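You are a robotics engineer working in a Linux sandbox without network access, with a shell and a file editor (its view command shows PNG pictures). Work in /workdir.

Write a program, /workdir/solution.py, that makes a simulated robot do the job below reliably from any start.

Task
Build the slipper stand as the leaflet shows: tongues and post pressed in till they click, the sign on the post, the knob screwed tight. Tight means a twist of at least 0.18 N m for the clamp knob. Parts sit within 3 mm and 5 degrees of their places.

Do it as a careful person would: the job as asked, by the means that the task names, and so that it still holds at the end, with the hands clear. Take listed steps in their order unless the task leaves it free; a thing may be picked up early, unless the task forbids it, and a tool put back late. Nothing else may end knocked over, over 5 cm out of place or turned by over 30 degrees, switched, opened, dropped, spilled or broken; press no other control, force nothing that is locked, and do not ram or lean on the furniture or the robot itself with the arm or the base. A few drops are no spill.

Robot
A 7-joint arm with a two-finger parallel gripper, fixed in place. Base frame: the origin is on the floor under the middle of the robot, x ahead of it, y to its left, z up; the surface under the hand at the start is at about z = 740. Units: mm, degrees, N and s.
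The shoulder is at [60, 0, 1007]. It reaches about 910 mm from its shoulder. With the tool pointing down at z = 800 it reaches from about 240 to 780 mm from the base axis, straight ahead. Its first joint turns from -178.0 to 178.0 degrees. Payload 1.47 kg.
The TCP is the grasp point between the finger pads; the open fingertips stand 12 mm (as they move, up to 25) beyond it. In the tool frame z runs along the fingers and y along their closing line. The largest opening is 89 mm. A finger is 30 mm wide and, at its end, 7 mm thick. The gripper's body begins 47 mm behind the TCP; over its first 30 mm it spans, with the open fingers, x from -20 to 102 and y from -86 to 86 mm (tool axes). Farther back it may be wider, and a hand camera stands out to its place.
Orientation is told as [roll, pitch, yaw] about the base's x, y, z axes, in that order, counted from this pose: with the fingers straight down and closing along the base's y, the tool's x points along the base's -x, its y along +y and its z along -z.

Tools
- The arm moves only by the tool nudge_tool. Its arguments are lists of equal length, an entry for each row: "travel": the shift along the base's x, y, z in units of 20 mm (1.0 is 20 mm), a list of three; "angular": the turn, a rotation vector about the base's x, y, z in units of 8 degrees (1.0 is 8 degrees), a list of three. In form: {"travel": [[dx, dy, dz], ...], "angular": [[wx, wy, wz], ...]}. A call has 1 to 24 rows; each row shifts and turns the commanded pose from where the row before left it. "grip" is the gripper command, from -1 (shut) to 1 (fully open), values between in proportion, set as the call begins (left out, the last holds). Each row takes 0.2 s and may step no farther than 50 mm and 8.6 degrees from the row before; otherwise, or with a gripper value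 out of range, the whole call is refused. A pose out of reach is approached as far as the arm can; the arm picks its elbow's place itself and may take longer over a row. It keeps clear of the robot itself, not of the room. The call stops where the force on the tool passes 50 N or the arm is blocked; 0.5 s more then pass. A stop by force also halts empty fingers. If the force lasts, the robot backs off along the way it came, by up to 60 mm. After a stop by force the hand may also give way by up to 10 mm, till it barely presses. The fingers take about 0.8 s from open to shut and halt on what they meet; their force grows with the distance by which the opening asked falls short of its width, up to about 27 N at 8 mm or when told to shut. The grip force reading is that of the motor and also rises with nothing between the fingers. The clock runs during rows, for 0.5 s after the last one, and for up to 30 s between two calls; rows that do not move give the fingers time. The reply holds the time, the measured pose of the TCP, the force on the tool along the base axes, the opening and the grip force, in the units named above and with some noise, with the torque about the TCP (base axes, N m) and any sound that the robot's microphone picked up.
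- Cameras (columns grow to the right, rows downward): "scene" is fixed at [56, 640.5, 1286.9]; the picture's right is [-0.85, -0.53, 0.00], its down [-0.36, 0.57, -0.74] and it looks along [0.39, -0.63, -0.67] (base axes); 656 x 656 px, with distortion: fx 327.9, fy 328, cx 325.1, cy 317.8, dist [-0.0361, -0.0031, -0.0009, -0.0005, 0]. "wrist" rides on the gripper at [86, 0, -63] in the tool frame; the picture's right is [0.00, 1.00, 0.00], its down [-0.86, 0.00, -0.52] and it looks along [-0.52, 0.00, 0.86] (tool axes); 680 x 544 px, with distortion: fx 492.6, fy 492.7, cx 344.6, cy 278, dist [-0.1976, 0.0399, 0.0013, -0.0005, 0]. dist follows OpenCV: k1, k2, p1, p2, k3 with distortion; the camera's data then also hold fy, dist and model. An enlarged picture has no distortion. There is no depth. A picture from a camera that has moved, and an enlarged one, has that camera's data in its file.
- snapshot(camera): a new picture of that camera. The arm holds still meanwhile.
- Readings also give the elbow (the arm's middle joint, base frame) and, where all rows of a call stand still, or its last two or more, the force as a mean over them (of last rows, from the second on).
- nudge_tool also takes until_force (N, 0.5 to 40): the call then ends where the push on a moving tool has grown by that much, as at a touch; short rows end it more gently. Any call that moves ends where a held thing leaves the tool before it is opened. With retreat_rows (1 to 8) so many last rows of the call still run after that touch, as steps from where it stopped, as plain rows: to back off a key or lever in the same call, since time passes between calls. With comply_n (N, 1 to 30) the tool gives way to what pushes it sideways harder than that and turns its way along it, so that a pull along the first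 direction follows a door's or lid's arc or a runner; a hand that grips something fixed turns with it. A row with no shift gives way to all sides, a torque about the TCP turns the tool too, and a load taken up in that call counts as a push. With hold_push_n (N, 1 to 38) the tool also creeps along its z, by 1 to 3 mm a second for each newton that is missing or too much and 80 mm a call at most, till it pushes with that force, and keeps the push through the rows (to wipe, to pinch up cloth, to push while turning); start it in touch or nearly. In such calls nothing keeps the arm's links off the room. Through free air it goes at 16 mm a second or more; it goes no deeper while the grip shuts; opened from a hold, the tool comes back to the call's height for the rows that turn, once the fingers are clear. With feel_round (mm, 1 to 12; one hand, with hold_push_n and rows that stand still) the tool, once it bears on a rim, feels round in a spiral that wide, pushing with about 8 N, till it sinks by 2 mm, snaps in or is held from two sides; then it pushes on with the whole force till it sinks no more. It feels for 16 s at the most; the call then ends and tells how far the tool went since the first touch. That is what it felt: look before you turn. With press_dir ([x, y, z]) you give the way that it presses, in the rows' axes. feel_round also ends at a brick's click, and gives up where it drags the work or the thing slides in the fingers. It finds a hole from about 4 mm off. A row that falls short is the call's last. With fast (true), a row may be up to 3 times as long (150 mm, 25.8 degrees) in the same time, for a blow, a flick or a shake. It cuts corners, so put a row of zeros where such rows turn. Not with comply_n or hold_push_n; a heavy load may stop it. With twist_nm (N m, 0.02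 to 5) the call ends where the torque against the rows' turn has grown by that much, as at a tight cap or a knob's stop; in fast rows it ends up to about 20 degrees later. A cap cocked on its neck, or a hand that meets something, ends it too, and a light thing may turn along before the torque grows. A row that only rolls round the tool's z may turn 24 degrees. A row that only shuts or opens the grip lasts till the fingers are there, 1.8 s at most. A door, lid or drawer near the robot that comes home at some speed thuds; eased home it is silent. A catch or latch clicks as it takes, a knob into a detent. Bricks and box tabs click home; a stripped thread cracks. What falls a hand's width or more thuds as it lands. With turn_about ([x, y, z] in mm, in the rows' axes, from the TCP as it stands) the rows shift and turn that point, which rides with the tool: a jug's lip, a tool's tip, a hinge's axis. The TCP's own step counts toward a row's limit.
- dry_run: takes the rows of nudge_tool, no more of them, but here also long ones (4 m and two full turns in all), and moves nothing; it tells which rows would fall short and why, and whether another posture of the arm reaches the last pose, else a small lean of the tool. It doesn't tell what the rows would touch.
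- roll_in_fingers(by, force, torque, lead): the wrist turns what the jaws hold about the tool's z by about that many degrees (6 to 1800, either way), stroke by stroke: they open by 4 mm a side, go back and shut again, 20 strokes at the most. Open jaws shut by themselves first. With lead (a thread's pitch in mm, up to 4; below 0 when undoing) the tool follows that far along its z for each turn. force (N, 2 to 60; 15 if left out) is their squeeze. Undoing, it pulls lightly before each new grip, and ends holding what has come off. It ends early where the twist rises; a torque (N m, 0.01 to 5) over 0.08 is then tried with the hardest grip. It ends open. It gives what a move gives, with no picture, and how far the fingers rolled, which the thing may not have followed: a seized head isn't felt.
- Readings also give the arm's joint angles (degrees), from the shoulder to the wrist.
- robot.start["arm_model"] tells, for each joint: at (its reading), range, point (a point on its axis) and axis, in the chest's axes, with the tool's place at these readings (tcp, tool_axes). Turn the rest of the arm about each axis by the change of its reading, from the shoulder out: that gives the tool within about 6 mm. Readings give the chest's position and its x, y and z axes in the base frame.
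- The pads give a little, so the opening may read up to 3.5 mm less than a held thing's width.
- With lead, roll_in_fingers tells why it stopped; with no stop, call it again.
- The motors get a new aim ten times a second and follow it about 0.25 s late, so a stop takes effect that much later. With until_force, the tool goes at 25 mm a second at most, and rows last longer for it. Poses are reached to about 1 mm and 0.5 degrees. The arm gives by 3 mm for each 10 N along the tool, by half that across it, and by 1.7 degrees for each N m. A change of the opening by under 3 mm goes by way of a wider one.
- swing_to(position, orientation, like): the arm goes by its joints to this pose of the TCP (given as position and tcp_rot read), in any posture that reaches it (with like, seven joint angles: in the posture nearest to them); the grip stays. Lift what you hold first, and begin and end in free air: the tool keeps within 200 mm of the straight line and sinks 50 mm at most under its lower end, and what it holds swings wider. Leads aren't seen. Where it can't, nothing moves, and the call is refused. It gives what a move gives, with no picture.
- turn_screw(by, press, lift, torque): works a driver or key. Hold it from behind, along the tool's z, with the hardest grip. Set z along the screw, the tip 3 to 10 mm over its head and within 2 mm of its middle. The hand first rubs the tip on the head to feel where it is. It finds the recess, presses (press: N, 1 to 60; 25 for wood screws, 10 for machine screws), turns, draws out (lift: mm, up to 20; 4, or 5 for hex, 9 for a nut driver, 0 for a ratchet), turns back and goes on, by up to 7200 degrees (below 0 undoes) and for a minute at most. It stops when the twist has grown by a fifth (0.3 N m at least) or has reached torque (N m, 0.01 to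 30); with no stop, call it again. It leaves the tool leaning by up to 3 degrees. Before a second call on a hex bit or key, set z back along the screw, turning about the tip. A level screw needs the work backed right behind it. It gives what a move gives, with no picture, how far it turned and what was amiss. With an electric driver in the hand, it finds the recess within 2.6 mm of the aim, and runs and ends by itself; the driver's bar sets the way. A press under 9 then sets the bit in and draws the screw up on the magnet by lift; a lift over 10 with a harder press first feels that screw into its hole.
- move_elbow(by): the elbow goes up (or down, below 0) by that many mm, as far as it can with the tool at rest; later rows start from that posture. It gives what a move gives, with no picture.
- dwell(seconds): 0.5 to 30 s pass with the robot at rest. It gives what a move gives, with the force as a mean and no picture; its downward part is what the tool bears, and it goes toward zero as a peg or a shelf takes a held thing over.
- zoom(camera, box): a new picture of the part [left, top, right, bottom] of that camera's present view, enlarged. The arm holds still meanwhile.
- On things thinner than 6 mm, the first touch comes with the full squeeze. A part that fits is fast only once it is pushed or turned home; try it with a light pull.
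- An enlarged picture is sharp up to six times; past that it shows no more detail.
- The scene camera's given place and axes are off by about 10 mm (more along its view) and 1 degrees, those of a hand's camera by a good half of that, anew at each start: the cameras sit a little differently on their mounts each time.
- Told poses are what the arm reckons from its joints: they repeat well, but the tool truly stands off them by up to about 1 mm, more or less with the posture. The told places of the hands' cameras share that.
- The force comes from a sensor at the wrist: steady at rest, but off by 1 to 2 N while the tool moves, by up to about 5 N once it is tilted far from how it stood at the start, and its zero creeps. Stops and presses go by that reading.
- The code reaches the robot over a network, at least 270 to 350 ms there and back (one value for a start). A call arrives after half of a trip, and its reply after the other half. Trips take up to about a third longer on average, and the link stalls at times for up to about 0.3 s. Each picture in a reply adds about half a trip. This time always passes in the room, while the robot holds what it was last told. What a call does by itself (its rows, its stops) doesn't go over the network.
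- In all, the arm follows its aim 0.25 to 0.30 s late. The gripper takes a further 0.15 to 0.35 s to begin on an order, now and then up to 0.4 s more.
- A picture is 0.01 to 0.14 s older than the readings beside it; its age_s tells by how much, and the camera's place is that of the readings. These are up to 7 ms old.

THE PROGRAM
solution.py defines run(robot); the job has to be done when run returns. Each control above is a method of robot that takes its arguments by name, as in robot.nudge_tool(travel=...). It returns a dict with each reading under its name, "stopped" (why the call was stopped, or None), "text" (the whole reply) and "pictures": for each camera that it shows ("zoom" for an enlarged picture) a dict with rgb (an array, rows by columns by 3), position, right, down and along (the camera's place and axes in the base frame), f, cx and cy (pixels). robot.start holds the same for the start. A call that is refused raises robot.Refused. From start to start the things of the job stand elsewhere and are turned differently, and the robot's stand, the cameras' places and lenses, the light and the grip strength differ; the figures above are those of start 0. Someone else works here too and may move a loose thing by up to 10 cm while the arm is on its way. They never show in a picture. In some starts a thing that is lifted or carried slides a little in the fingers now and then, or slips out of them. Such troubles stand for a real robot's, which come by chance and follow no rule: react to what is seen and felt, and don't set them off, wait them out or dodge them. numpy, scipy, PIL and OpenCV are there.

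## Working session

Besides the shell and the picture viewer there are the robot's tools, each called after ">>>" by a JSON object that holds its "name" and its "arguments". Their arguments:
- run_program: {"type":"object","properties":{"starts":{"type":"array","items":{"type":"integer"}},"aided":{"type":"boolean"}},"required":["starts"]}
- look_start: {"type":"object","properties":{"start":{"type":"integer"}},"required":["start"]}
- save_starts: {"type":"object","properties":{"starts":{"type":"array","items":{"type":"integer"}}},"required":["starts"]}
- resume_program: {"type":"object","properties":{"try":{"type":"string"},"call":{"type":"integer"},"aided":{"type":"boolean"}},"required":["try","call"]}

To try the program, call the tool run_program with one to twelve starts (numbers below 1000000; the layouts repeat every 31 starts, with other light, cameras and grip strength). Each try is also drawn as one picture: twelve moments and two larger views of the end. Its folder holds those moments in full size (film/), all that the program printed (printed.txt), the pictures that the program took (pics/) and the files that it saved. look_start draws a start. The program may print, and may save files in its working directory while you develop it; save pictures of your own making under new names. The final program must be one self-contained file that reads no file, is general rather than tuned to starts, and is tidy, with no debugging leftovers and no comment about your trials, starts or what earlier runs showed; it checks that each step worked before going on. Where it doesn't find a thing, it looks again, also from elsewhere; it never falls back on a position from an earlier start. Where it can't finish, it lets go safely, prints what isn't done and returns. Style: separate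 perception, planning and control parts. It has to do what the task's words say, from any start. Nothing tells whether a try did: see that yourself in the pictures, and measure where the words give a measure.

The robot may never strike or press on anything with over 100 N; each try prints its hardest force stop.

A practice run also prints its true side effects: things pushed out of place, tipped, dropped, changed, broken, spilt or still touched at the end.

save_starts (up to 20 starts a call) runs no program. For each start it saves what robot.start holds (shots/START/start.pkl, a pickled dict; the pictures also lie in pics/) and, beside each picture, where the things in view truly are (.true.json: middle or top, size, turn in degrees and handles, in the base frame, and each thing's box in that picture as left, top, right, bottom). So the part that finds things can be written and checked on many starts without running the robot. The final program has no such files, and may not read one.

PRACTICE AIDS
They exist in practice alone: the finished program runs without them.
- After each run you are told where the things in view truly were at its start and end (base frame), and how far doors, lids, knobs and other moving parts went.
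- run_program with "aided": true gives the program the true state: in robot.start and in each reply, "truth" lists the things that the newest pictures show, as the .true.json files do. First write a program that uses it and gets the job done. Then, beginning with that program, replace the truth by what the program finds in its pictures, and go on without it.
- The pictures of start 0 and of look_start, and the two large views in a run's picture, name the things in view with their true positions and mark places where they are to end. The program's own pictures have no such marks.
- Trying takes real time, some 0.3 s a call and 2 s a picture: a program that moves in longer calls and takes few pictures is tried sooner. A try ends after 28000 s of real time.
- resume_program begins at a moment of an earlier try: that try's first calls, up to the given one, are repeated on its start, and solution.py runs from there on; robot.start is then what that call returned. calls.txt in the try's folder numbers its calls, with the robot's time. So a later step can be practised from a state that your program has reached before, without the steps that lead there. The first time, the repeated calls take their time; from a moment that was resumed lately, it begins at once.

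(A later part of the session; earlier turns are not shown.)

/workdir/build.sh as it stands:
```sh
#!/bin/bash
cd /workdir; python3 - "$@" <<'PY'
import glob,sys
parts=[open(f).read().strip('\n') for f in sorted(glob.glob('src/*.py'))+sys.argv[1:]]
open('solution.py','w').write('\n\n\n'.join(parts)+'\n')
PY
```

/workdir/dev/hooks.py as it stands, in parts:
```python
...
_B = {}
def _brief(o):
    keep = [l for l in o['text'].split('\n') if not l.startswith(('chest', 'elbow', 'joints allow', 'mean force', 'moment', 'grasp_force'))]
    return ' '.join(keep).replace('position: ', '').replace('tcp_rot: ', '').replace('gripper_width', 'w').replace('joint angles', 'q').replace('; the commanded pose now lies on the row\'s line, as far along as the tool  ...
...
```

```bash
cd /workdir; cat src/30_world.py src/40_planning.py
```

```text
class Part:
    """One piece of the kit: lying at a pose, held, mounted at a seat on the base, or not found."""

    def __init__(self, shape):
        self.shape, self.pose, self.seat = shape, None, None


class World:
    """What the pictures have shown: the base, the parts, and which cells of the table are free."""

    CELL, CORNER, CELLS = 2.0, np.array([100.0, -860.0]), (480, 860)
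    UNSEEN, FREE, HIDDEN, TAKEN = range(4)

    def __init__(self, level):
        self.level = level
        self.base = None
        self.parts = [Part(shape) for shape in (LONG, LONG, SHORT, SHORT, POST, SIGN, KNOB)]
        self.cells = np.full(self.CELLS, self.UNSEEN, np.uint8)

    def pose_of(self, part):
        return part.pose if part.seat is None else self.base @ part.seat

    def things(self, but=()):
        """Shapes and poses of the base and of all parts whose place is known."""
        known = [(BASE, self.base)] if self.base is not None and BASE not in but else []
        return known + [(part.shape, self.pose_of(part)) for part in self.parts
                        if part not in but and self.pose_of(part) is not None]

    def index(self, points):
        cell = ((points[..., :2] - self.CORNER) / self.CELL + 0.5).astype(int)
        return np.clip(cell[..., 0], 0, self.CELLS[0] - 1), np.clip(cell[..., 1], 0, self.CELLS[1] - 1)

    def map_table(self, views, in_hand=()):
        """A cell is free if any view shows the table there, and taken if they show a strange thing."""
        grid = np.dstack([*(np.indices(self.CELLS) * self.CELL + self.CORNER[:, None, None]),
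                          np.full(self.CELLS, self.level)])
        free, strange, hidden = np.zeros((3, *self.CELLS), bool)
        for view in views:
            pixels, depth = view.project(grid)
            sorts = np.where(view.labels == TABLE, self.FREE, self.TAKEN).astype(np.uint8)
            sorts[view.cover(self.things(), 9) & (view.labels != TABLE)] = self.HIDDEN
            sorts[~view.usable | view.cover(in_hand, 25)] = self.UNSEEN
            steep = np.linalg.norm(grid[..., :2] - view.eye[:2], axis=2) < 1.3 * (view.eye[2] - self.level)
            seen = sample(sorts, pixels, cv2.INTER_NEAREST) * (steep & (depth > 20))
            free |= seen == self.FREE
            strange |= seen == self.TAKEN
            hidden |= seen == self.HIDDEN
        strange_wide = cv2.morphologyEx((strange & ~free).astype(np.uint8), cv2.MORPH_OPEN, disc(2)) > 0
        self.cells[(hidden | strange) & (self.cells == self.UNSEEN)] = self.HIDDEN
        self.cells[strange_wide] = self.TAKEN
        self.cells[free] = self.FREE

    def stamp(self, heights, things):
        for shape, pose in things:
            for solid in shape.solids:
                corners = transform(pose, solid.corners)
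                cells = (corners[:, 1::-1] - self.CORNER[::-1]) / self.CELL
                patch = np.zeros(self.CELLS, np.uint8)
                cv2.fillConvexPoly(patch, cv2.convexHull((cells * 8).astype(np.int32)), 1, shift=3)
                heights[patch > 0] = np.maximum(heights[patch > 0], corners[:, 2].max())
        return heights

    def heights(self, but=()):
        """The top of whatever stands on each cell.

        Small strange things count as low. Large ones and unseen ground count as rising steeply away
        from the robot, as a leaning leaflet does.
        """
        blocked = np.isin(self.cells, (self.UNSEEN, self.TAKEN))
        _, numbers, stats, _ = cv2.connectedComponentsWithStats(blocked.astype(np.uint8), connectivity=4)
        large = blocked & (stats[:, cv2.CC_STAT_AREA] * self.CELL ** 2 > 12000)[numbers]
        rows = np.arange(self.CELLS[0])[:, None]
        last_open = np.maximum.accumulate(np.where(blocked, -1, rows), axis=0)
        rise = np.where(last_open < 0, 0, 1.6 * self.CELL * (rows - last_open)) * large
        rise[:, blocked.all(0)] = 450
        heights = (self.level + blocked * 30 + np.minimum(rise, 450)).astype(np.float32)
        return self.stamp(heights, self.things(but))

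    def room(self, but=()):
        """For each cell, the distance to the nearest one that isn't bare table."""
        bare = self.stamp(np.zeros(self.CELLS, np.float32), self.things(but)) == 0
        bare &= np.isin(self.cells, (self.FREE, self.HIDDEN))
        return cv2.distanceTransform(bare.astype(np.uint8), cv2.DIST_L2, 5) * self.CELL
# ======================================================================================
# Planning
# ======================================================================================

TOOL_DOWN = make_pose(np.diag([-1.0, 1.0, -1.0]))
SLANT = 48.0
GRIP_STATION = {LONG: 122.0, SHORT: 94.0, POST: 120.0}


class Kinematics:
    """The arm's chain, solved for many poses at once. Joint angles are in radians."""

    LOW = np.radians([-120, -48, -60, 38, -130, -55, -162])
    HIGH = np.radians([120, 78, 60, 163, 130, 150, 162])

    def __init__(self, start):
        model = start['arm_model']
        chest = make_pose(np.array(start['chest axes'], float).T, start['chest position'])
        self.zero = np.radians(model['at'])
        self.points = transform(chest, model['point'])
        self.axes = unit(np.array(model['axis']) @ chest[:3, :3].T)
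        self.tool = chest @ make_pose(Rotation.from_matrix(np.array(model['tool_axes']).T).as_matrix(), model['tcp'])
        self.cross = np.array([np.cross(np.eye(3), axis) for axis in self.axes])

    def forward(self, joints):
        """Tool poses, and a point and the axis of each joint."""
        angles = np.atleast_2d(joints) - self.zero
        sin, versin = np.sin(angles)[..., None, None], 1 - np.cos(angles)[..., None, None]
        turned, moved = np.tile(np.eye(3), (len(angles), 1, 1)), np.zeros((len(angles), 3))
        points, axes = np.empty((2, len(angles), 7, 3))
        for j, cross in enumerate(self.cross):
            points[:, j], axes[:, j] = turned @ self.points[j] + moved, turned @ self.axes[j]
            turned = turned @ (np.eye(3) + sin[:, j] * cross + versin[:, j] * (cross @ cross))
            moved = points[:, j] - turned @ self.points[j]
        poses = np.tile(np.eye(4), (len(angles), 1, 1))
        poses[:, :3, :3], poses[:, :3, 3] = turned @ self.tool[:3, :3], turned @ self.tool[:3, 3] + moved
        return poses, points, axes

    def converge(self, poses, joints, rounds=30):
        """Joints near the given ones that reach the poses, elbow up, and which of them do."""
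        joints = np.array(joints, float)
        for round_ in range(rounds):
            if round_ < rounds - 10:
                joints[:, 2] *= 0.8
            now, points, axes = self.forward(joints)
            spin = Rotation.from_matrix(poses[:, :3, :3] @ now[:, :3, :3].transpose(0, 2, 1)).as_rotvec()
            error = np.hstack([(poses[:, :3, 3] - now[:, :3, 3]) / 300, spin])
            columns = np.concatenate([np.cross(axes, now[:, None, :3, 3] - points) / 300, axes], axis=2)
            normal = columns.transpose(0, 2, 1) @ columns + 1e-3 * np.eye(6)
            step = (columns @ np.linalg.solve(normal, error[..., None]))[..., 0]
            step *= np.minimum(1, 0.6 / (np.abs(step).max(1, keepdims=True) + 1e-9))
            joints = np.clip(joints + step, self.LOW, self.HIGH)
        return joints, np.linalg.norm(error, axis=1) < 2e-3

    def solve(self, poses, near=None):
        """The best posture for each pose and its cost; the cost is infinite out of reach."""
        poses = np.array(poses)
        azimuth = np.arctan2(poses[:, 1, 3], poses[:, 0, 3] - self.points[0, 0])
        seeds = np.radians([[0, 20, 0, 100, roll, pitch, spin] for spin in (-110, 0, 110)
                            for roll, pitch in ((-60, 60), (60, 60), (0, -15))])
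        seeds = seeds + azimuth[:, None, None] * np.eye(7)[0]
        joints, reached = self.converge(np.repeat(poses, seeds.shape[1], axis=0), seeds.reshape(-1, 7))
        cost = np.where(reached, self.strain(joints) + (0 if near is None else self.effort(joints, near)), np.inf)
        cost, joints = cost.reshape(seeds.shape[:2]), joints.reshape(seeds.shape)
        return joints[np.arange(len(poses)), cost.argmin(1)], cost.min(1)

    @staticmethod
    def strain(joints):
        """How awkward postures are: near a limit, stretched, folded or with the elbow out."""
        _, lift, elbow, bend, roll, pitch, spin = np.degrees(joints).T
        over = np.array([(np.abs(spin) - 120) / 25, (np.abs(roll) - 60) / 45, (60 - bend) / 20, (bend - 140) / 15,
                         (25 - pitch) / 45, (pitch - 120) / 20, (-25 - lift) / 20, np.abs(elbow) / 30])
        return (np.maximum(over, 0) ** 2).sum(0)

    @staticmethod
    def effort(joints, others):
        return 0.15 * (np.abs(joints - others) * (2.5, 1.5, 1, 1, 1, 1, 1)).sum(-1)


def box_skin(corners, spacing):
    """Points along the edges of a box."""
    low, high = corners.min(0), corners.max(0)
    ticks = [np.linspace(a, b, int(np.ceil((b - a) / spacing)) + 1) for a, b in zip(low, high)]
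    grid = np.array(list(itertools.product(*ticks)))
    return grid[(np.isclose(grid, low) | np.isclose(grid, high)).sum(1) >= 2]


PALM_SKIN = np.vstack([box_skin(corners, 11) for corners in palm_boxes()])


def hand_skin(opening):
    return np.vstack([PALM_SKIN] + [box_skin(corners, 6) for corners in finger_boxes(opening)])


class Obstacles:
    """The height map grown by a margin, for checking the hand and the arm against it."""

    BALL = np.vstack([[0, 0, -1], *[[r * np.cos(a), r * np.sin(a), -np.sqrt(1 - r * r)]
                                    for r in (0.7, 1.0) for a in np.arange(8) * np.pi / 4]])

    def __init__(self, world, heights, sideways, above):
        self.world = world
        self.near = cv2.dilate(heights, disc(sideways / world.CELL)) + above
        self.far = cv2.dilate(heights, disc(8)) + 10

    def hand_clear(self, poses, skin):
        points = skin @ poses[:, :3, :3].transpose(0, 2, 1) + poses[:, None, :3, 3]
        off_robot = (np.hypot(points[..., 0] - 60, points[..., 1]) > 150) | (points[..., 2] > 1450)
        return ((points[..., 2] > self.near[self.world.index(points)]) & off_robot).all(1)

    def arm_clear(self, poses, points):
        flange = poses[:, :3, 3] - poses[:, :3, 2] * 170
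        wrist = poses[:, :3, 3] - poses[:, :3, 2] * 250
        forearm = [points[:, 4] + (points[:, 3] - points[:, 4]) * k for k in (0, 0.2, 0.4, 0.6, 0.8)]
        balls = [(flange, 48), ((flange + wrist) / 2, 48), (wrist, 55)] + [(centre, 75) for centre in forearm]
        skin = np.concatenate([centre[:, None] + radius * self.BALL for centre, radius in balls], axis=1)
        return (skin[..., 2] > self.far[self.world.index(skin)]).all(1)


class Grip:
    """Where the tool sits on a part, and how wide the part is there."""

    def __init__(self, pose, width, cost=0.0, lean=np.eye(4)):
        self.pose, self.width, self.cost, self.lean = pose, width, cost, lean
        self.opening = width + 20

    def on(self, part_pose):
        return part_pose @ self.lean @ self.pose


def make_grip(shape, down, across, tilt, station, depth, cost=0.0, lean=0.0):
    """A grip from above, in the part's axes.

    The fingers close along across and are tilted about it; their lowest edge is at station along the
    part and at depth under its top. With a lean, the hand rolls about the part's length.
    """
    along = np.cross(across, down)
    z = down * np.cos(np.radians(tilt)) + along * np.sin(np.radians(tilt))
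    x = np.cross(across, z)
    width = 30.0 if shape is KNOB else np.ptp(shape.corners @ across)
    lowest = fingertip(width) * z - 15 * x * np.sign(tilt)
    top = (shape.corners @ down).min()
    contact = across * (shape.middle @ across) + along * station + down * (top + depth)
    roll = twist(np.r_[0, 0, 0, along * np.radians(lean)], shape.middle)
    return Grip(make_pose(np.column_stack([x, across, z]), contact - lowest), width, cost, roll)


X, Y, Z = np.eye(3)


def mounting_grips(shape):
    """The grips in which a part can be mounted.

    Tongues and post are held aslant, so that the hand is aslant too once they stand upright and the
    camera looks at their tenon. Sign and knob are held straight from above.
    """
    if shape is SIGN:
        return [make_grip(SIGN, -Z, across, 0, 0, 22) for across in (Y, -Y)]
    if shape is KNOB:
        return [make_grip(KNOB, -Z, turn('z', angle)[:3, 0], 0, 0, 18) for angle in range(0, 360, 30)]
    return [make_grip(shape, Y, -X, SLANT, -GRIP_STATION[shape], min(shape.size[1] - 1.0, 16.0))]


def nearest_axis(direction):
    best = np.abs(direction).argmax()
    return np.eye(3)[best] * np.sign(direction[best])


def carrying_grips(shape, pose):
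    """Grips for moving a part from where it lies to a better place."""
    down = nearest_axis(-pose[2, :3])
    if shape is KNOB:
        sides = [turn('z', angle)[:3, 0] for angle in range(0, 360, 30)]
    else:
        sides = [side * axis for axis in (X, Y, Z) for side in (1, -1) if np.ptp(shape.corners @ axis) < 60]
    height = np.ptp(shape.corners @ down)
    grips = []
    for across in sides:
        if abs(across @ down) > 0.01:
            continue
        along = np.cross(across, down)
        if shape in GRIP_STATION:
            offsets = (0, -25, 25, -50, 50) if shape is POST else (0, 10)
            stations = [(along[2] * (GRIP_STATION[shape] + offset), abs(offset) / 50) for offset in offsets]
        else:
            stations = [(along @ shape.middle + offset, abs(offset) / 25) for offset in ((0, -25, 25) if shape is SIGN else (0,))]
        leans = (0, -8, 8, -15, 15) if shape is POST else (0,)
        for tilt, (station, penalty), lean in itertools.product((0, -15, 15, -30, 30, -45, 45), stations, leans):
            depth = min(height - 1.0, 22.0 if shape is not KNOB else 20.0) - 0.3 * abs(lean)
            grips.append(make_grip(shape, down, across, tilt, station, depth, penalty + (tilt / 40) ** 2 + abs(lean) / 6, lean))
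    return grips


class Planner:
    """Chooses postures, grips, spots and paths that keep clear of all that is known."""

    def __init__(self, kinematics, world):
        self.kinematics, self.world = kinematics, world

    def obstacles(self, but=(), sideways=2.0, above=0.2):
        return Obstacles(self.world, self.world.heights(but), sideways, above)

    def postures(self, poses, obstacles, skin, near=None, lift=0.0):
        """Joints and cost for each tool pose; infinite where it, or the pose lift above it, is barred."""
        poses = np.array(poses)
        joints, cost = np.zeros((len(poses), 7)), np.full(len(poses), np.inf)
        clear = np.flatnonzero(obstacles.hand_clear(poses, skin))
        if len(clear):
            joints[clear], cost[clear] = self.kinematics.solve(poses[clear], near)
            fine = obstacles.arm_clear(poses[clear], self.kinematics.forward(joints[clear])[1])
            if lift:
                fine &= self.kinematics.converge(shift(z=lift) @ poses[clear], joints[clear], 12)[1]
            cost[clear[~fine]] = np.inf
        return joints, cost

    def rank_grips(self, part, pose, grips, near=None):
        """The grips that can be taken at this pose, best first, each with its joints and cost."""
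        obstacles = self.obstacles(but=[part])
        ranked = []
        for width in {grip.width for grip in grips}:
            left = [grip for grip in grips if grip.width == width]
            for play, penalty in ((26, 0.0), (16, 0.4), (9, 1.2)):
                skin = np.vstack([hand_skin(width), hand_skin(width + play)])
                joints, costs = self.postures([grip.on(pose) for grip in left], obstacles, skin, near, lift=45)
                for grip, posture, cost in zip(left, joints, costs):
                    if np.isfinite(cost):
                        grip.opening = width + play
                        ranked.append((cost + grip.cost + penalty, grip, posture))
                left = [grip for grip, cost in zip(left, costs) if not np.isfinite(cost)]
                if not left:
                    break
        return sorted(ranked, key=lambda entry: entry[0])

    def spots(self, part, rest, count=160):
        """Poses on bare table, well clear of things and of the table's edge."""
        room = self.world.room(but=[part])
        lying = resting(part.shape, rest, self.world.level)
        poses = np.array([turn('z', azimuth) @ shift(radius) @ turn('z', heading) @ lying
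                          for radius in range(370, 700, 30) for azimuth in range(-56, 57, 4) for heading in range(0, 360, 20)])
        outline = part.shape.skin @ poses[:, :3, :3].transpose(0, 2, 1) + poses[:, None, :3, 3]
        margin = room[self.world.index(outline)].min(1)
        roomy = np.flatnonzero(margin > (35 if (margin > 35).sum() > count else 18))
        chosen = np.random.default_rng(0).permutation(roomy)[:count]
        return poses[chosen], np.maximum(0, 70 - margin[chosen]) / 50

    def relay(self, part, near, goal):
        """A grip on the lying part and a spot from which it can then be taken for mounting at goal."""
        shape = part.shape
        picks = self.rank_grips(part, part.pose, carrying_grips(shape, part.pose), near)[:8]
        poses, costs = self.spots(part, shape.rests[0])
        if not picks or not len(poses):
            return None
        obstacles = self.obstacles(but=[part], sideways=8.0)
        final = mounting_grips(shape)[0]
        skin = np.vstack([hand_skin(final.width), hand_skin(final.width + 26)])
        costs = costs + self.postures(poses @ final.pose, obstacles, skin, lift=60)[1]
        costs += np.linalg.norm(poses[:, :2, 3] - goal[:2, 3], axis=1) / 400
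        order = [i for i in np.argsort(costs)[:25] if np.isfinite(costs[i])]
        best = (np.inf, None)
        for cost, grip, joints in picks if order else ():
            if cost + costs[order[0]] < best[0]:
                skin = np.vstack([hand_skin(grip.width), hand_skin(grip.width + 16)])
                total = cost + costs[order] + self.postures(poses[order] @ grip.pose, obstacles, skin, joints, lift=45)[1]
                if total.min() < best[0]:
                    best = (total.min(), (grip, poses[order[total.argmin()]]))
        return best[1]

    def outlook(self, target, distance, near, skin, yaws=range(0, 360, 30), slants=(0, 12, 24)):
        """A tool pose from which the camera looks down at target; slant tips the tool towards upright."""
        options = list(itertools.product(yaws, slants))
        poses = [shift(*target) @ turn('z', yaw) @ turn('y', 31 - slant) @ TOOL_DOWN @ make_pose(CAMERA_IN_TOOL[:3, :3])
                 @ shift(y=15, z=-distance) @ inverse(CAMERA_IN_TOOL) for yaw, slant in options]
        _, cost = self.postures(poses, self.obstacles(sideways=20, above=20), skin, near)
        cost += np.abs([slant for _, slant in options]) / 25
        return poses[cost.argmin()] if np.isfinite(cost.min()) else None

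    def _exits(self, pose, joints):
        """Ways up and in from a pose, each as a list of postures that begins with its own."""
        inward = -unit(np.r_[pose[:2, 3], 0])
        offsets = [(up, back) for up in (30, 70, 120, 180, 250, 320) for back in (0, 60, 140)]
        poses = np.array([shift(*(up * UP + back * inward)) @ pose for up, back in offsets])
        solved, reached = self.kinematics.converge(poses, np.tile(joints, (len(poses), 1)))
        above = {up: posture for (up, back), posture, ok in zip(offsets, solved, reached) if ok and back == 0}
        exits = [[joints]]
        for (up, back), posture, ok in zip(offsets, solved, reached):
            if ok:
                exits.append([joints] + [above[h] for h in sorted(above) if h < up][:None if back == 0 else 2] + [posture])
        return exits

    def _sweep(self, postures):
        steps = [np.linspace(a, b, int(np.abs(b - a).max() / 0.02) + 2)[1:] for a, b in zip(postures, postures[1:])]
        return self.kinematics.forward(np.vstack([postures[0], *steps]))

    def path(self, pose, joints, goal, skin, but=(), goal_joints=None):
        """Tool poses that lead clear of everything from the present pose to goal, or None."""
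        if goal_joints is None:
            (goal_joints,), (cost,) = self.kinematics.solve([goal], joints)
            if not np.isfinite(cost):
                return None
        heights = self.world.heights(but)
        tight = Obstacles(self.world, heights, 0.0, -2.0)
        starts, ends = self._exits(pose, joints), self._exits(goal, goal_joints)
        routes = [(start, end[::-1]) for start in starts for end in ends]
        routes.sort(key=lambda r: sum(self.kinematics.effort(a, b) for a, b in itertools.pairwise(r[0] + r[1])))

        def clear(postures, obstacles):
            poses, points, _ = self._sweep(postures)
            return obstacles.hand_clear(poses, skin).all() and obstacles.arm_clear(poses, points).all()

        open_ends = {id(way[-1]): len(way) == 1 or clear(way, tight) for way in starts + ends}
        for margin in (22.0, 8.0):
            wide = Obstacles(self.world, heights, margin, margin)
            roomy = {id(way[-1]): clear(way[-1:], wide) for way in starts + ends}
            for start, end in routes:
                if all(open_ends[id(q)] and roomy[id(q)] for q in (start[-1], end[0])) and clear([start[-1], end[0]], wide):
                    return [pose, *self._sweep(start + end)[0][1:-1], goal]
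        return None
```

```bash
cd /workdir; cat src/50_control.py src/60_job.py
```

```text
# ======================================================================================
# Control
# ======================================================================================

class Setback(Exception):
    """A step went wrong in a way that another try may mend."""


class Arm:
    """The robot's controls in terms of poses, with its latest readings."""

    STILL = np.zeros((2, 6))

    def __init__(self, robot):
        self.robot, self.reading = robot, robot.start

    @property
    def pose(self):
        turned = Rotation.from_euler('xyz', self.reading['tcp_rot'], degrees=True).as_matrix()
        return make_pose(turned @ TOOL_DOWN[:3, :3], self.reading['position'])

    @property
    def joints(self):
        return np.radians(self.reading['joint angles'])

    @property
    def opening(self):
        return float(np.clip(self.reading['gripper_width'], 0, FULL_OPENING))

    @property
    def force(self):
        return np.array(self.reading.get('mean force', self.reading['force']), float)

    def heard(self, *sounds):
        return any(sound in str(self.reading.get('heard', '')) for sound in sounds)

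    def picture(self):
        self.reading = self.robot.snapshot(camera='wrist')
        return self.reading['pictures']['wrist']

    @staticmethod
    def _arguments(rows):
        return {'travel': (rows[:, :3] / 20).tolist(), 'angular': (rows[:, 3:] / 8).tolist()}

    def send(self, rows, **options):
        """Runs rows of shifts and turns; tells whether they all ran."""
        for first in range(0, len(rows), 24):
            self.reading = self.robot.nudge_tool(**self._arguments(rows[first:first + 24]), **options)
            if self.reading['stopped'] or 'out of reach' in self.reading['text']:
                return False
        return True

    @staticmethod
    def rows_along(poses, pace=1.0):
        """Rows that follow the poses, starting and ending gently."""
        poses = np.array(poses)
        turns = Rotation.from_matrix(poses[:, :3, :3])
        lengths = np.maximum(np.linalg.norm(np.diff(poses[:, :3, 3], axis=0), axis=1) / 42,
                             np.degrees((turns[1:] * turns[:-1].inv()).magnitude()) / 7.8)
        marks = np.r_[0, np.cumsum(lengths + 1e-6)] / pace
        speeds = np.ones(int(marks[-1]) + 2)
        speeds[[0, -1]] = 0.5
        times = np.r_[0, np.cumsum(speeds)] / speeds.sum() * marks[-1] * (1 - 1e-9)
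        places = np.column_stack([np.interp(times, marks, poses[:, k, 3]) for k in range(3)])
        turns = Slerp(marks, turns)(times)
        return np.hstack([np.diff(places, axis=0), (turns[1:] * turns[:-1].inv()).as_rotvec(degrees=True)])

    def follow(self, poses, pace=1.0, **options):
        return self.send(np.vstack([self.rows_along(poses, pace), self.STILL]), **options)

    def straight(self, goal, pace=1.0, **options):
        return self.follow([self.pose, goal], pace, **options)

    def settle_at(self, goal):
        """Goes straight to a nearby pose and trims what is left over."""
        for _ in range(3):
            distance, angle = gap(self.pose, goal)
            if distance < 0.6 and angle < 0.45:
                return True
            if not self.straight(goal, 0.6, until_force=8):
                return False
        return True

    def push(self, shift_by, force, step=3.0):
        """Shifts slowly until the force has grown; tells whether it met something."""
        count = int(np.ceil(np.linalg.norm(shift_by) / step))
        rows = np.tile(np.r_[shift_by, 0, 0, 0] / count, (count, 1))
        return not self.send(rows, until_force=force)

    def step(self, shift_by, count=2):
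        return self.send(np.vstack([np.tile(np.r_[shift_by, 0, 0, 0] / count, (count, 1)), self.STILL]))

    def open_to(self, opening):
        self.send(self.STILL[:1], grip=float(np.clip(2 * opening / FULL_OPENING - 1, -1, 1)))

    def shut(self):
        self.open_to(0)

    def raise_elbow(self):
        try:
            self.reading = self.robot.move_elbow(by=250)
        except self.robot.Refused:
            pass

    def swing(self, goal, joints):
        angles = Rotation.from_matrix((goal @ TOOL_DOWN)[:3, :3]).as_euler('xyz', degrees=True)
        try:
            self.reading = self.robot.swing_to(position=goal[:3, 3].tolist(), orientation=angles.tolist(),
                                               like=np.degrees(joints).tolist())
        except self.robot.Refused:
            return False
        return not self.reading['stopped']
# ======================================================================================
# The job
# ======================================================================================

class Builder:
    """Looks, plans and moves, one part after the other."""

    def __init__(self, robot):
        self.robot = robot
        self.arm, self.camera = Arm(robot), Camera()
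        self.world = World(level=740.0)
        self.planner = Planner(Kinematics(robot.start), self.world)
        self.held, self.in_hand = None, None

    # ---- moving and looking

    def load(self):
        """The held part as things in the base frame."""
        return [(self.held.shape, self.arm.pose @ self.in_hand)] if self.held else []

    def skin(self):
        carried = [transform(self.in_hand, self.held.shape.skin)] if self.held else []
        return np.vstack([hand_skin(self.arm.opening), *carried])

    def check_hold(self):
        if self.held and self.arm.opening < 0.6 * self.held.shape.size.min():
            name, self.held = self.held.shape.name, None
            raise Setback(f'the {name} slipped out of the fingers')

    def travel(self, goal, but=(), joints=None):
        """Takes the tool to goal along a clear path."""
        for _ in range(3):
            if abs(self.arm.joints[2]) > np.radians(40):
                self.arm.raise_elbow()
            path = self.planner.path(self.arm.pose, self.arm.joints, goal, self.skin(), but, joints)
            if path is None:
                raise Setback('there is no clear path')
            arrived = self.arm.follow(path)
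            self.check_hold()
            if arrived:
                return
            if self.arm.reading['stopped']:
                raise Setback(f"the arm was stopped: {self.arm.reading['stopped']}")
            self.arm.raise_elbow()
        raise Setback('the arm does not reach its goal')

    def look(self):
        picture = self.arm.picture()
        self.check_hold()
        return View(self.camera, picture, self.arm.pose, self.arm.opening)

    def look_at(self, target, distance, **choices):
        pose = self.planner.outlook(target, distance, self.arm.joints, self.skin(), **choices)
        if pose is None:
            return None
        self.travel(pose)
        return self.look()

    # ---- finding things

    def survey_poses(self):
        """Three high outlooks that cover the table within reach, the nearest first."""
        side = 1 if self.arm.pose[1, 3] > 0 else -1
        return [turn('z', side * azimuth) @ shift(450, 0, self.world.level + 385) @ turn('z', 180) @ turn('y', 36) @ TOOL_DOWN
                for azimuth in (32, 0, -32)]

    def first_survey(self):
        """Pictures of the table before anything is known of it: the hand stays up high."""
        kinematics, shots = self.planner.kinematics, []
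        for goal in self.survey_poses():
            (joints,), _ = kinematics.solve([goal], self.arm.joints)
            poses = kinematics.forward(np.linspace(self.arm.joints, joints, 80))[0]
            if not self.arm.follow([self.arm.pose, *poses[1:-1], goal]):
                self.arm.swing(goal, joints)
            shots.append((self.arm.picture(), self.arm.pose, self.arm.opening))
        self.camera.learn_colours([shot[0] for shot in shots])
        return [View(self.camera, *shot) for shot in shots]

    def get_bearings(self):
        """Finds the base, calibrates the camera on it, and then finds the parts."""
        world = self.world
        views = self.first_survey()
        world.map_table(views)
        fits = distinct(BASE, [fit for view in views for fit in detect(view, BASE, (), world.level, (10, 10, 8, 1, 1, 10))])
        if not fits:
            raise Setback('the base is not to be seen')
        pose = fits[0].pose
        world.base = shift(*pose[:2, 3], world.level + BASE.size[2]) @ turn('z', bearing(pose[:3, 0]))
        world.cells[:] = world.UNSEEN
        self.find_parts(views)
        close = []
        for yaw, slants in ((100, (0, 12, 24)), (260, (0, 12, 24)), (180, (26,)), (180, (-14,))):
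            view = self.look_at(world.base[:3, 3], 270, yaws=[bearing(pose[:3, 3]) + yaw + k for k in (-20, 0, 20)], slants=slants)
            close += [view] if view else []
        fit = calibrate(self.camera, world.base, close)
        if fit.agreement < 0.7:
            self.camera.mount = np.eye(4)
            raise Setback('the views of the base do not agree')
        world.base, world.level = fit.pose, fit.pose[2, 3] - BASE.size[2]
        for view in views + close:
            view.mask_fingers()
        self.find_parts(views + close)

    def find_parts(self, views):
        """Finds the loose parts afresh and maps the rest of the table."""
        world = self.world
        loose = [part for part in world.parts if part.seat is None and part is not self.held]
        for part in loose:
            part.pose = None
        for shape in (LONG, SHORT, POST, SIGN, KNOB):
            wanted = [part for part in loose if part.shape is shape]
            if wanted:
                fits = [fit for view in views for fit in detect(view, shape, world.things(), world.level)]
                for part, fit in zip(wanted, distinct(shape, fits)):
                    part.pose = fit.pose
        world.cells[:] = world.UNSEEN
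        world.map_table(views)

    def survey(self):
        views = []
        for goal in self.survey_poses():
            self.travel(goal)
            views.append(self.look())
        self.find_parts(views)

    def sight(self, part, view):
        """The pose of a lying part if this view shows it about where it was, else None."""
        others = self.world.things(but=[part])
        fit = fit_pose(part.shape, part.pose, [view], ON_TABLE, others, reach=7.0)
        if fit.seen > 0.3 and fit.agreement > 0.6 and overlap(view, part.shape, fit.pose, others) > 0.65:
            return fit.pose
        return None

    def feel_out(self, view):
        """Measures how the held part sits in the fingers."""
        shape, tool = self.held.shape, view.tool
        fits = []
        for reach in (4.0, 12.0):
            fits.append(fit_pose(shape, tool @ self.in_hand, [view], IN_HAND, reach=reach, axes=tool[:3, :3],
                                 about=transform(tool, (0, 0, 15))))
            if fits[-1].agreement > 0.75:
                break
        fit = max(fits, key=lambda f: f.agreement)
        if fit.agreement < 0.45:
            raise Setback(f'the {shape.name} is not where it should be in the fingers')
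        self.in_hand = inverse(tool) @ fit.pose

    # ---- picking up and putting down

    def pick(self, part, grip):
        arm = self.arm
        if abs(arm.opening - grip.opening) > 3:
            arm.open_to(grip.opening)
        self.travel(shift(z=45) @ grip.on(part.pose))
        view = self.look()
        pose = self.sight(part, view)
        if pose is None:
            raise Setback(f'the {part.shape.name} is no longer where it was')
        part.pose = pose
        self.world.map_table([view])
        goal = grip.on(pose)
        if not (arm.straight(shift(z=30) @ goal, 0.6) and arm.straight(goal, 0.12, until_force=5)):
            arm.step(40 * UP)
            raise Setback(f'the fingers met something on their way to the {part.shape.name}')
        arm.shut()
        if abs(arm.opening - grip.width) > 4:
            arm.open_to(grip.opening)
            arm.step(45 * UP)
            raise Setback(f'the fingers missed the {part.shape.name}')
        self.held, self.in_hand, part.pose = part, inverse(grip.pose), None
        arm.straight(shift(z=30) @ arm.pose, 0.4)
        self.check_hold()

    def put_down(self, spot, grip):
        arm, part = self.arm, self.held
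        self.travel(shift(z=30) @ spot @ grip.pose)
        view = self.look()
        self.feel_out(view)
        self.world.map_table([view], self.load())
        height = transform(arm.pose @ self.in_hand, part.shape.corners)[:, 2].min() - self.world.level
        arm.push(-(height + 1.0) * UP, 3.0, 4.0)
        self.check_hold()
        pose = arm.pose @ self.in_hand
        arm.open_to(grip.width + 16)
        self.held = None
        part.pose = laid_flat(part.shape, pose, self.world.level)
        arm.straight(shift(z=45) @ arm.pose, 0.6)

    def take(self, part, goal):
        """Gets the part into a grip fit for mounting, by way of a free spot if need be."""
        for _ in range(4):
            if part.pose is None:
                raise Setback(f'a {part.shape.name} is not to be seen')
            ready = part.pose[2, :3] @ part.shape.rests[0][2, :3] > 0.9
            grips = self.planner.rank_grips(part, part.pose, mounting_grips(part.shape), self.arm.joints) if ready else []
            if grips:
                return self.pick(part, grips[0][1])
            plan = self.planner.relay(part, self.arm.joints, goal)
            if plan is None:
                raise Setback(f'there is no way to take the {part.shape.name}')
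            self.pick(part, plan[0])
            self.put_down(plan[1], plan[0])
        raise Setback(f'the {part.shape.name} does not come to lie well')

    # ---- mounting

    def check_base(self, view, reach):
        """Refines the base's pose from a view past the held part."""
        others = self.world.things(but=[BASE]) + self.load()
        fit = fit_pose(BASE, self.world.base, [view], (3, 3, 0.3, 0.05, 0.05, 1.5), others, reach)
        if fit.agreement < 0.5:
            raise Setback('the base is no longer where it was')
        self.world.base = fit.pose

    def tool_for(self, seat, offset=(0, 0, 0)):
        """The tool's pose when the held part is at seat, shifted by offset in the seat's axes."""
        return self.world.base @ seat @ shift(*offset) @ inverse(self.in_hand)

    def best_seat(self, seats, offsets):
        """Of seats that are as good as each other for the job, the one that suits the arm."""
        poses = [self.tool_for(seat, offset) for seat in seats for offset in offsets]
        costs = self.planner.postures(poses, self.planner.obstacles(), hand_skin(self.arm.opening), self.arm.joints)[1]
        costs = costs.reshape(len(seats), -1).max(1)
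        if not np.isfinite(costs.min()):
            raise Setback(f'the place of the {self.held.shape.name} is out of reach')
        return seats[costs.argmin()]

    def let_go(self, seat):
        part = self.held
        self.arm.open_to(self.arm.opening + 18)
        self.held, part.seat = None, seat
        self.arm.straight(self.arm.pose @ shift(z=-55), 0.6)

    def plug(self, seat):
        """Presses the held tongue or post into its socket till it clicks."""
        arm, name = self.arm, self.held.shape.name
        stand_off, hover = (0, -50, TENON + 35), (0, 0, TENON + 5)
        seat = self.best_seat([seat, seat @ turn('z', 180)] if self.held.shape is LONG else [seat], [stand_off, (0, 0, 0)])
        self.travel(self.tool_for(seat, stand_off))
        view = self.look()
        self.feel_out(view)
        self.check_base(view, 6.0)
        for attempt in range(4):
            for _ in range(3):
                arm.settle_at(self.tool_for(seat, hover))
                view = self.look()
                self.feel_out(view)
                self.check_base(view, 2.5)
                distance, angle = gap(arm.pose @ self.in_hand, self.world.base @ seat @ shift(*hover))
                if distance < 1.2 and angle < 1.2:
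                    break
            arm.settle_at(self.tool_for(seat, hover))
            clicked = False
            for force in (5.0, 12.0):
                left = arm.pose[2, 3] - self.tool_for(seat)[2, 3]
                arm.push(-(max(left, 0) + 0.3 * force) * UP, force, 2.0)
                clicked = arm.heard('snap', 'click')
                self.check_hold()
                if clicked or arm.pose[2, 3] - self.tool_for(seat)[2, 3] > TENON - 2:
                    break
            if clicked:
                return self.let_go(seat)
            arm.straight(shift(z=self.tool_for(seat, hover)[2, 3] - arm.pose[2, 3]) @ arm.pose, 0.2)
        raise Setback(f'the {name} does not click in')

    def hang_sign(self, seat):
        raise NotImplementedError

    def screw_knob(self, seat):
        raise NotImplementedError

    def mount(self, shape, seats, how):
        """One part of this shape onto one of these seats."""
        world = self.world
        free = [seat for seat in seats
                if all(part.seat is None or gap(part.seat, seat)[0] > 5 for part in world.parts)]
        loose = [part for part in world.parts if part.shape is shape and part.seat is None]
        part = max(loose, key=lambda p: p.pose is not None)
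        seat = free[0] if part.pose is None else min(free, key=lambda s: gap(world.base @ s, part.pose)[0])
        self.take(part, world.base @ seat)
        how(seat)

    def steps(self):
        long_seats = [shift(x, y, -TENON) for x, y in LONG_SOCKETS]
        short_seats = [shift(x, y, -TENON) for x, y in SHORT_SOCKETS]
        return [(LONG, long_seats, self.plug), (LONG, long_seats, self.plug), (POST, [shift(z=-TENON)], self.plug),
                (SHORT, short_seats, self.plug), (SHORT, short_seats, self.plug),
                (SIGN, [shift(z=190)], self.hang_sign), (KNOB, [shift(z=226)], self.screw_knob)]


def laid_flat(shape, pose, level):
    """The resting pose that a part let go at this pose settles into."""
    down = pose[:3, :3] @ nearest_axis(-pose[2, :3])
    middle = transform(pose, shape.middle)
    pose = twist(np.r_[0, 0, 0, Rotation.align_vectors([-UP], [down])[0].as_rotvec()], middle) @ pose
    return shift(z=level - transform(pose, shape.corners)[:, 2].min()) @ pose
```

```bash
cd /workdir; cat dev/hooks.py dev/run_a.py dev/viz.py dev/tile.py dev/t_detect.py; ls runs; ls runs/* | head -40
```

```text
import pickle, time as _time, functools
np.set_printoptions(suppress=True, precision=2, linewidth=200)
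_B = {}
def _brief(o):
    keep = [l for l in o['text'].split('\n') if not l.startswith(('chest', 'elbow', 'joints allow', 'mean force', 'moment', 'grasp_force'))]
    return ' '.join(keep).replace('position: ', '').replace('tcp_rot: ', '').replace('gripper_width', 'w').replace('joint angles', 'q').replace('; the commanded pose now lies on the row\'s line, as far along as the tool got','').replace('the force on the tool changed by as much as was asked','touch')
class _Spy:
    def __init__(s, r): s._r = r; s.start = r.start; s.Refused = r.Refused; s.n = 0
    def __getattr__(s, name):
        def call(**kw):
            o = getattr(s._r, name)(**kw); s.n += 1
            opts = {k: v for k, v in kw.items() if k not in ('travel', 'angular', 'camera')}
            if name == 'snapshot':
                b = _B.get('b'); print(f'   #{s.n} snap')
                if b: pickle.dump(dict(pic=o['pictures']['wrist'], pos=o['position'], rot=o['tcp_rot'], w=o['gripper_width'], mount=b.camera.mount, tint=b.camera.table_tint,
                    base=b.world.base, level=b.world.level, things=[(sh.name, p) for sh, p in b.world.things()], held=b.held and b.held.shape.name, in_hand=b.in_hand, truth=o.get('truth')), open(f'v{s.n:03d}.pkl', 'wb'))
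            else: print(f'   #{s.n} {name[:5]}{len(kw.get("travel", ()))}', opts or '', _brief(o))
            return o
        return call
_fit_pose = fit_pose
def _trace(cls, name, show=None):
    f = getattr(cls, name)
    @functools.wraps(f)
    def g(self, *a, **k):
        t = _time.process_time(); r = f(self, *a, **k)
        print(f'  {name} {_time.process_time()-t:.1f}s', show(self, r, *a) if show else '')
        return r
    setattr(cls, name, g)
def _p(M): return None if M is None else np.r_[M[:3, 3], Rotation.from_matrix(M[:3, :3]).as_rotvec(degrees=True)].round(2)
def _parts(b, *a): return [(p.shape.name, None if p.pose is None else (transform(p.pose, p.shape.middle).round(1).tolist(), p.pose[2, :3].round().tolist())) for p in b.world.parts if p.seat is None]
_trace(Builder, 'find_parts', _parts)
_trace(Builder, 'get_bearings', lambda b, r: (_p(b.camera.mount), _p(b.world.base)))
_trace(Planner, 'relay', lambda s, r, *a: r and (_p(r[0].pose), r[0].opening, round(r[0].cost, 2), _p(r[1])))
def fit_pose(shape, guess, views, freedom, others=(), reach=5.0, axes=np.eye(3), about=None):
    import sys
    r = _fit_pose(shape, guess, views, freedom, others, reach, axes, about); who = sys._getframe(1).f_code.co_name
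    if who not in ('detect', '<listcomp>', 'calibrate'):
        print(f'  fit {who} {shape.name} d', _p(inverse(guess) @ r.pose), f'seen {r.seen:.2f} agree {r.agreement:.2f}')
    return r
_init = Builder.__init__
def _new_init(self, robot):
    _init(self, _Spy(robot)); _B['b'] = self
Builder.__init__ = _new_init
def run(robot):
    b = Builder(robot)
    b.get_bearings()
    pickle.dump(dict(cells=b.world.cells, h=b.world.heights()), open('map.pkl','wb'))
    for step in b.steps()[:5]:
        print('STEP', step[0].name)
        b.mount(*step)
    pickle.dump(dict(mount=b.camera.mount, tint=b.camera.table_tint, cells=b.world.cells, base=b.world.base, level=b.world.level, parts=[(p.pose,p.seat) for p in b.world.parts]), open('state.pkl','wb'))
import numpy as np, cv2, pickle, json, sys
sys.path.insert(0,'/workdir')
import solution as S
np.set_printoptions(suppress=True,precision=2,linewidth=200)
PAL=np.array([[60,110,60],[230,230,230],[60,150,210],[200,120,255],[230,120,30],[20,20,220],[0,255,255],[0,0,0]],np.uint8)
def tool_of(o): return S.make_pose(S.Rotation.from_euler('xyz',o['tcp_rot'],degrees=True).as_matrix()@np.diag([-1.,1,-1]),o['position'])
def draw(v,things=(),others=(),labels=False):
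    im=PAL[v.labels].copy() if labels else np.clip(v.image[...,::-1]*130/v.level,0,255).astype(np.uint8).copy()
    im[~v.usable]//=2
    for sh,p in things:
        e=S.Edges(v,sh,p,others,1.5)
        for u,o,f,s in zip(e.pixels,e.offset,e.found,e.scale):
            cv2.circle(im,tuple((u*8).astype(int)),10,(0,255,0) if abs(o)<max(.7*s,1.2) and f>.5 else (0,0,255),-1,cv2.LINE_AA,3)
    return im
def tiles(ims,cols,w,out='a'):
    ims=[cv2.resize(i,(w,int(i.shape[0]*w/i.shape[1])),interpolation=cv2.INTER_AREA) for i in ims]
    while len(ims)%cols: ims.append(ims[0]*0)
    cv2.imwrite(f'/workdir/pics/{out}.png',np.vstack([np.hstack(ims[i:i+cols]) for i in range(0,len(ims),cols)]))
NAMES={'base':'stand base','long tongue':'long tongue','short tongue':'short tongue','post':'stand post','sign':'sign','knob':'knob'}
import sys,cv2,numpy as np
# usage: tile.py out cols width files...
out,cols,w=sys.argv[1],int(sys.argv[2]),int(sys.argv[3])
ims=[]
for f in sys.argv[4:]:
    i=cv2.imread(f); i=cv2.resize(i,(w,int(i.shape[0]*w/i.shape[1])),interpolation=cv2.INTER_AREA)
    i=cv2.convertScaleAbs(i,alpha=min(2.2,235/np.percentile(i,99)))
    cv2.putText(i,f.split('/')[-1][:-4],(3,12),0,.45,(0,255,255),1); ims.append(i)
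h=max(i.shape[0] for i in ims)
ims=[cv2.copyMakeBorder(i,0,h-i.shape[0],0,0,0) for i in ims]
while len(ims)%cols: ims.append(ims[0]*0)
cv2.imwrite('/workdir/pics/'+out+'.png',np.vstack([np.hstack(ims[i:i+cols]) for i in range(0,len(ims),cols)]))
from viz import *
import time
ims=[]
for s in range(31):
    st=pickle.load(open(f'shots/{s}/start.pkl','rb')); pic=st['pictures']['wrist']
    T=json.load(open(f'shots/{s}/pics/000_wrist.true.json'))['things']
    t0=time.time(); cam=S.Camera(); cam.learn_colours([pic]); v=S.View(cam,pic,tool_of(st),88.8); t1=time.time()
    known=[]; out=''
    for sh in (S.BASE,S.LONG,S.SHORT,S.POST,S.SIGN,S.KNOB):
        for f in S.detect(v,sh,known,740):
            c=S.transform(f.pose,sh.middle); tt=min((t for t in T if NAMES[sh.name] in t['name']),key=lambda t:np.linalg.norm(c-t['centre']),default=None)
            d=np.linalg.norm(c-tt['centre']) if tt else 999
            a=(S.bearing(f.pose[:3,2])-90 if sh in (S.LONG,S.SHORT,S.POST) else S.bearing(f.pose[:3,0]))-(tt['yaw'] if tt else 0)
            per=180 if sh is S.SIGN else 30 if sh is S.KNOB else 360
            out+=f' {sh.name[:5]} d{d:.0f} a{(a+per/2)%per-per/2:.0f} z{f.pose[2,2]:.0f} o{f.overlap:.2f} e{f.agreement:.2f}|'; known.append((sh,f.pose))
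    print(s,round(pic['f']),round(pic['cy']),f'{t1-t0:.1f} {time.time()-t1:.1f}',out)
    if s in (3,5,8,9,11,12): ims+=[draw(v,known),draw(v,labels=True)]
tiles(ims,4,480)
002_start1
004_start6
005_start6
006_start6
007_start6
008_start6
runs/002_start1:
pics

runs/004_start6:
base.pkl
base.png
base_z.pkl
base_z.png
calls.txt
film
film.png
knob.pkl
knob.png
knob_z.pkl
knob_z.png
leaf.pkl
leaf.png
leaf_z0.pkl
leaf_z0.png
leaf_z1.pkl
leaf_z1.png
leaf_z2.pkl
leaf_z2.png
leaf_z3.pkl
leaf_z3.png
leaf_z4.pkl
leaf_z4.png
long.pkl
long.png
long_z.pkl
long_z.png
pics
post.pkl
post.png
post_z.pkl
post_z.png
printed.txt
short.pkl
short.png
short_z.pkl
```

View /workdir/start0/pics/000_scene.png

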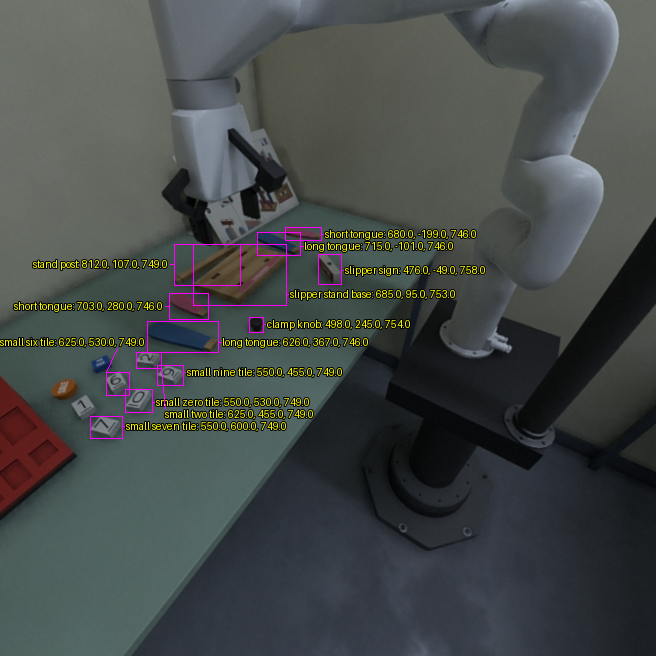

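View /workdir/start0/pics/000_wrist.png

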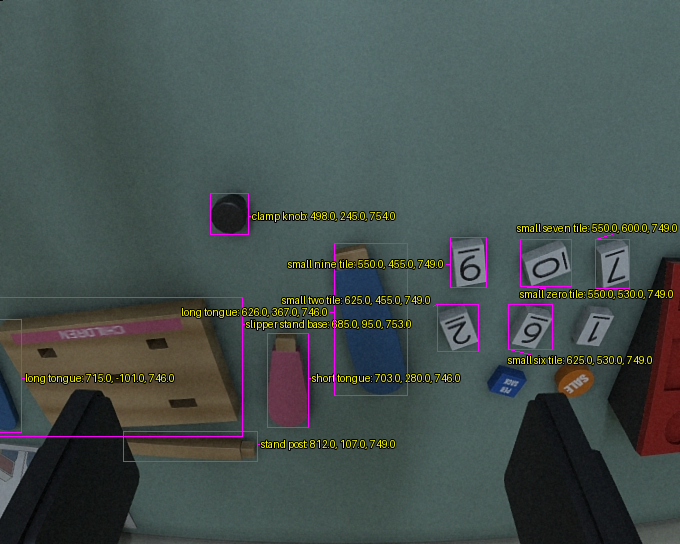

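```bash
cd /workdir; python3 - <<'E'
import re
p='src/50_control.py'; s=open(p).read()
s=s.replace("""        self.reading = self.robot.snapshot(camera='wrist')
        return self.reading['pictures']['wrist']""","""        return self.robot.snapshot(camera='wrist')['pictures']['wrist']""")
s=s.replace("""        return any(sound in str(self.reading.get('heard', '')) for sound in sounds)""","""        noises = [line for line in self.reading['text'].splitlines() if line.startswith('heard')]
        return any(sound in line for line in noises for sound in sounds)""")
open(p,'w').write(s)
p='dev/hooks.py'; s=open(p).read()
s=s.replace("pos=o['position'], rot=o['tcp_rot'], w=o['gripper_width']","pos=b.arm.reading['position'], rot=b.arm.reading['tcp_rot'], w=b.arm.reading['gripper_width']")
s=s.replace("""            else: print(f'   #{s.n} {name[:5]}{len(kw.get("travel", ()))}', opts or '', _brief(o))""","""            else:
                print(f'   #{s.n} {name[:5]}{len(kw.get("travel", ()))}', opts or '', _brief(o), 'STOPPED' if o['stopped'] else '')
                new = set(o) - _B.setdefault('keys', set())
                if new: print('   keys', new); _B['keys'] |= new""")
open(p,'w').write(s)
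E
./build.sh dev/hooks.py dev/run_a.py; python3 -c "import solution"
```

```text
(no output)
```

>>> {"name": "run_program", "arguments": {"starts": [6]}}

```text
start 6: the program crashed; ended at 124 s after 53 calls; force stops 0; side effects: none; picture: runs/009_start6/film.png
truly, at the start (base frame, mm): slipper stand base middle [535.0, 26.0, 753.0], turned -180.0 degrees; slipper sign middle [425.0, -123.0, 758.0], turned 160.0 degrees; short tongue middle [640.0, -325.0, 746.0], turned -63.0 degrees; short tongue middle [638.0, 177.0, 746.0], turned -114.0 degrees; long tongue middle [675.0, 285.0, 746.0], turned -87.0 degrees; long tongue middle [650.0, -203.0, 746.0], turned -96.0 degrees; stand post middle [705.0, -22.0, 749.0], turned 178.0 degrees; clamp knob middle [523.0, 259.0, 754.0], turned -93.0 degrees; slipper stand leaflet middle [887.0, -299.0, 873.0], turned -91.0 degrees
truly, at the end (base frame, mm): slipper stand base middle [535.0, 26.0, 753.0], turned -180.0 degrees; slipper sign middle [425.0, -123.0, 758.0], turned 160.0 degrees; short tongue middle [640.0, -325.0, 746.0], turned -63.0 degrees; short tongue middle [638.0, 177.0, 746.0], turned -114.0 degrees; long tongue middle [601.0, -16.0, 840.0], turned -179.0 degrees; long tongue middle [650.0, -203.0, 746.0], turned -96.0 degrees; stand post middle [705.0, -22.0, 749.0], turned 178.0 degrees; clamp knob middle [523.0, 259.0, 754.0], turned -93.0 degrees; slipper stand leaflet middle [887.0, -299.0, 873.0], turned -91.0 degrees
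w 7: touch STOPPED
   #44 nudge4  t: 103.6 [601.7, 6.5, 899.8] [0.1, -41.8, -88.9] force: [0.4, -0.6, -1.7] w: 52.0 q: [36.3, 26.9, -24.1, 101.5, -32.7, 67.5, -61.0] 
   #45 snap
  fit feel_out long tongue d [-0.56  0.06 -0.48  0.14  0.14  0.48] seen 0.66 agree 0.94
  fit check_base base d [-0.03  0.06  0.02  0.    0.   -0.01] seen 0.17 agree 1.00
   #46 nudge4 {'until_force': 8} t: 106.1 [602.0, 6.7, 900.7] [0.2, -41.8, -89.6] force: [0.3, -0.2, -2.0] w: 52.0 q: [36.2, 27.2, -24.1, 101.0, -32.3, 68.1, -60.8] 
   #47 nudge12 {'until_force': 5.0} t: 109.3 [601.6, 5.7, 879.1] [0.2, -41.8, -89.7] force: [-1.3, -1.5, 2.0] w: 52.0 q: [35.7, 29.0, -23.8, 101.9, -32.4, 65.7, -59.4] heard: snap 
   keys {'heard'}
   #48 nudge1 {'grip': 0.5765765765765767} t: 111.3 [601.5, 5.7, 879.0] [0.2, -41.8, -89.7] force: [0.3, -0.6, -1.3] w: 70.1 q: [35.7, 29.0, -23.8, 102.0, -32.4, 65.7, -59.3] 
   #49 nudge6  t: 113.4 [601.8, 43.2, 919.2] [0.2, -41.8, -89.7] force: [0.4, -0.3, -1.1] w: 70.1 q: [38.2, 27.7, -22.3, 96.3, -31.0, 73.6, -60.2] 
STEP long tongue
  relay 1.0s (array([  0.  , -17.41, 122.  , -69.28, -69.28, -69.28]), np.float64(78.0), 0.0, array([ 614.35, -140.2 ,  746.25,  -45.48,  -97.52,   97.52]))
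   #50 nudge1 {'grip': 0.7567567567567568} t: 116.1 [601.7, 43.1, 919.1] [0.2, -41.8, -89.7] force: [0.6, -0.2, -1.3] w: 78.1 q: [38.2, 27.7, -22.3, 96.4, -31.0, 73.6, -60.2] 
   #51 nudge24  t: 122.1 [681.0, -205.7, 808.2] [0.1, 0.0, 173.7] force: [0.9, 0.0, -0.5] w: 78.1 q: [1.8, 50.3, -30.1, 75.3, 26.1, 61.2, -25.5] 
   #52 nudge1  t: 123.1 [681.2, -205.8, 808.3] [0.0, 0.0, 173.7] force: [0.6, -0.1, -0.6] w: 78.1 q: [1.7, 50.3, -30.1, 75.3, 26.0, 61.2, -25.5] 
   #53 snap
  fit sight long tongue d [ 0.37  0.01 -1.46 -0.   -0.03  0.  ] seen 1.00 agree 0.81
Traceback (most recent call last):
  File "solution.py", line 1450, in run
    b.mount(*step)
    ~~~~~~~^^^^^^^
  File "solution.py", line 1377, in mount
    self.take(part, world.base @ seat)
    ~~~~~~~~~^^^^^^^^^^^^^^^^^^^^^^^^^
  File "solution.py", line 1298, in take
    self.pick(part, plan[0])
    ~~~~~~~~~^^^^^^^^^^^^^^^
  File "solution.py", line 1255, in pick
    raise Setback(f'the {part.shape.name} is no longer where it was')
<run_path>.Setback: the long tongue is no longer where it was
```

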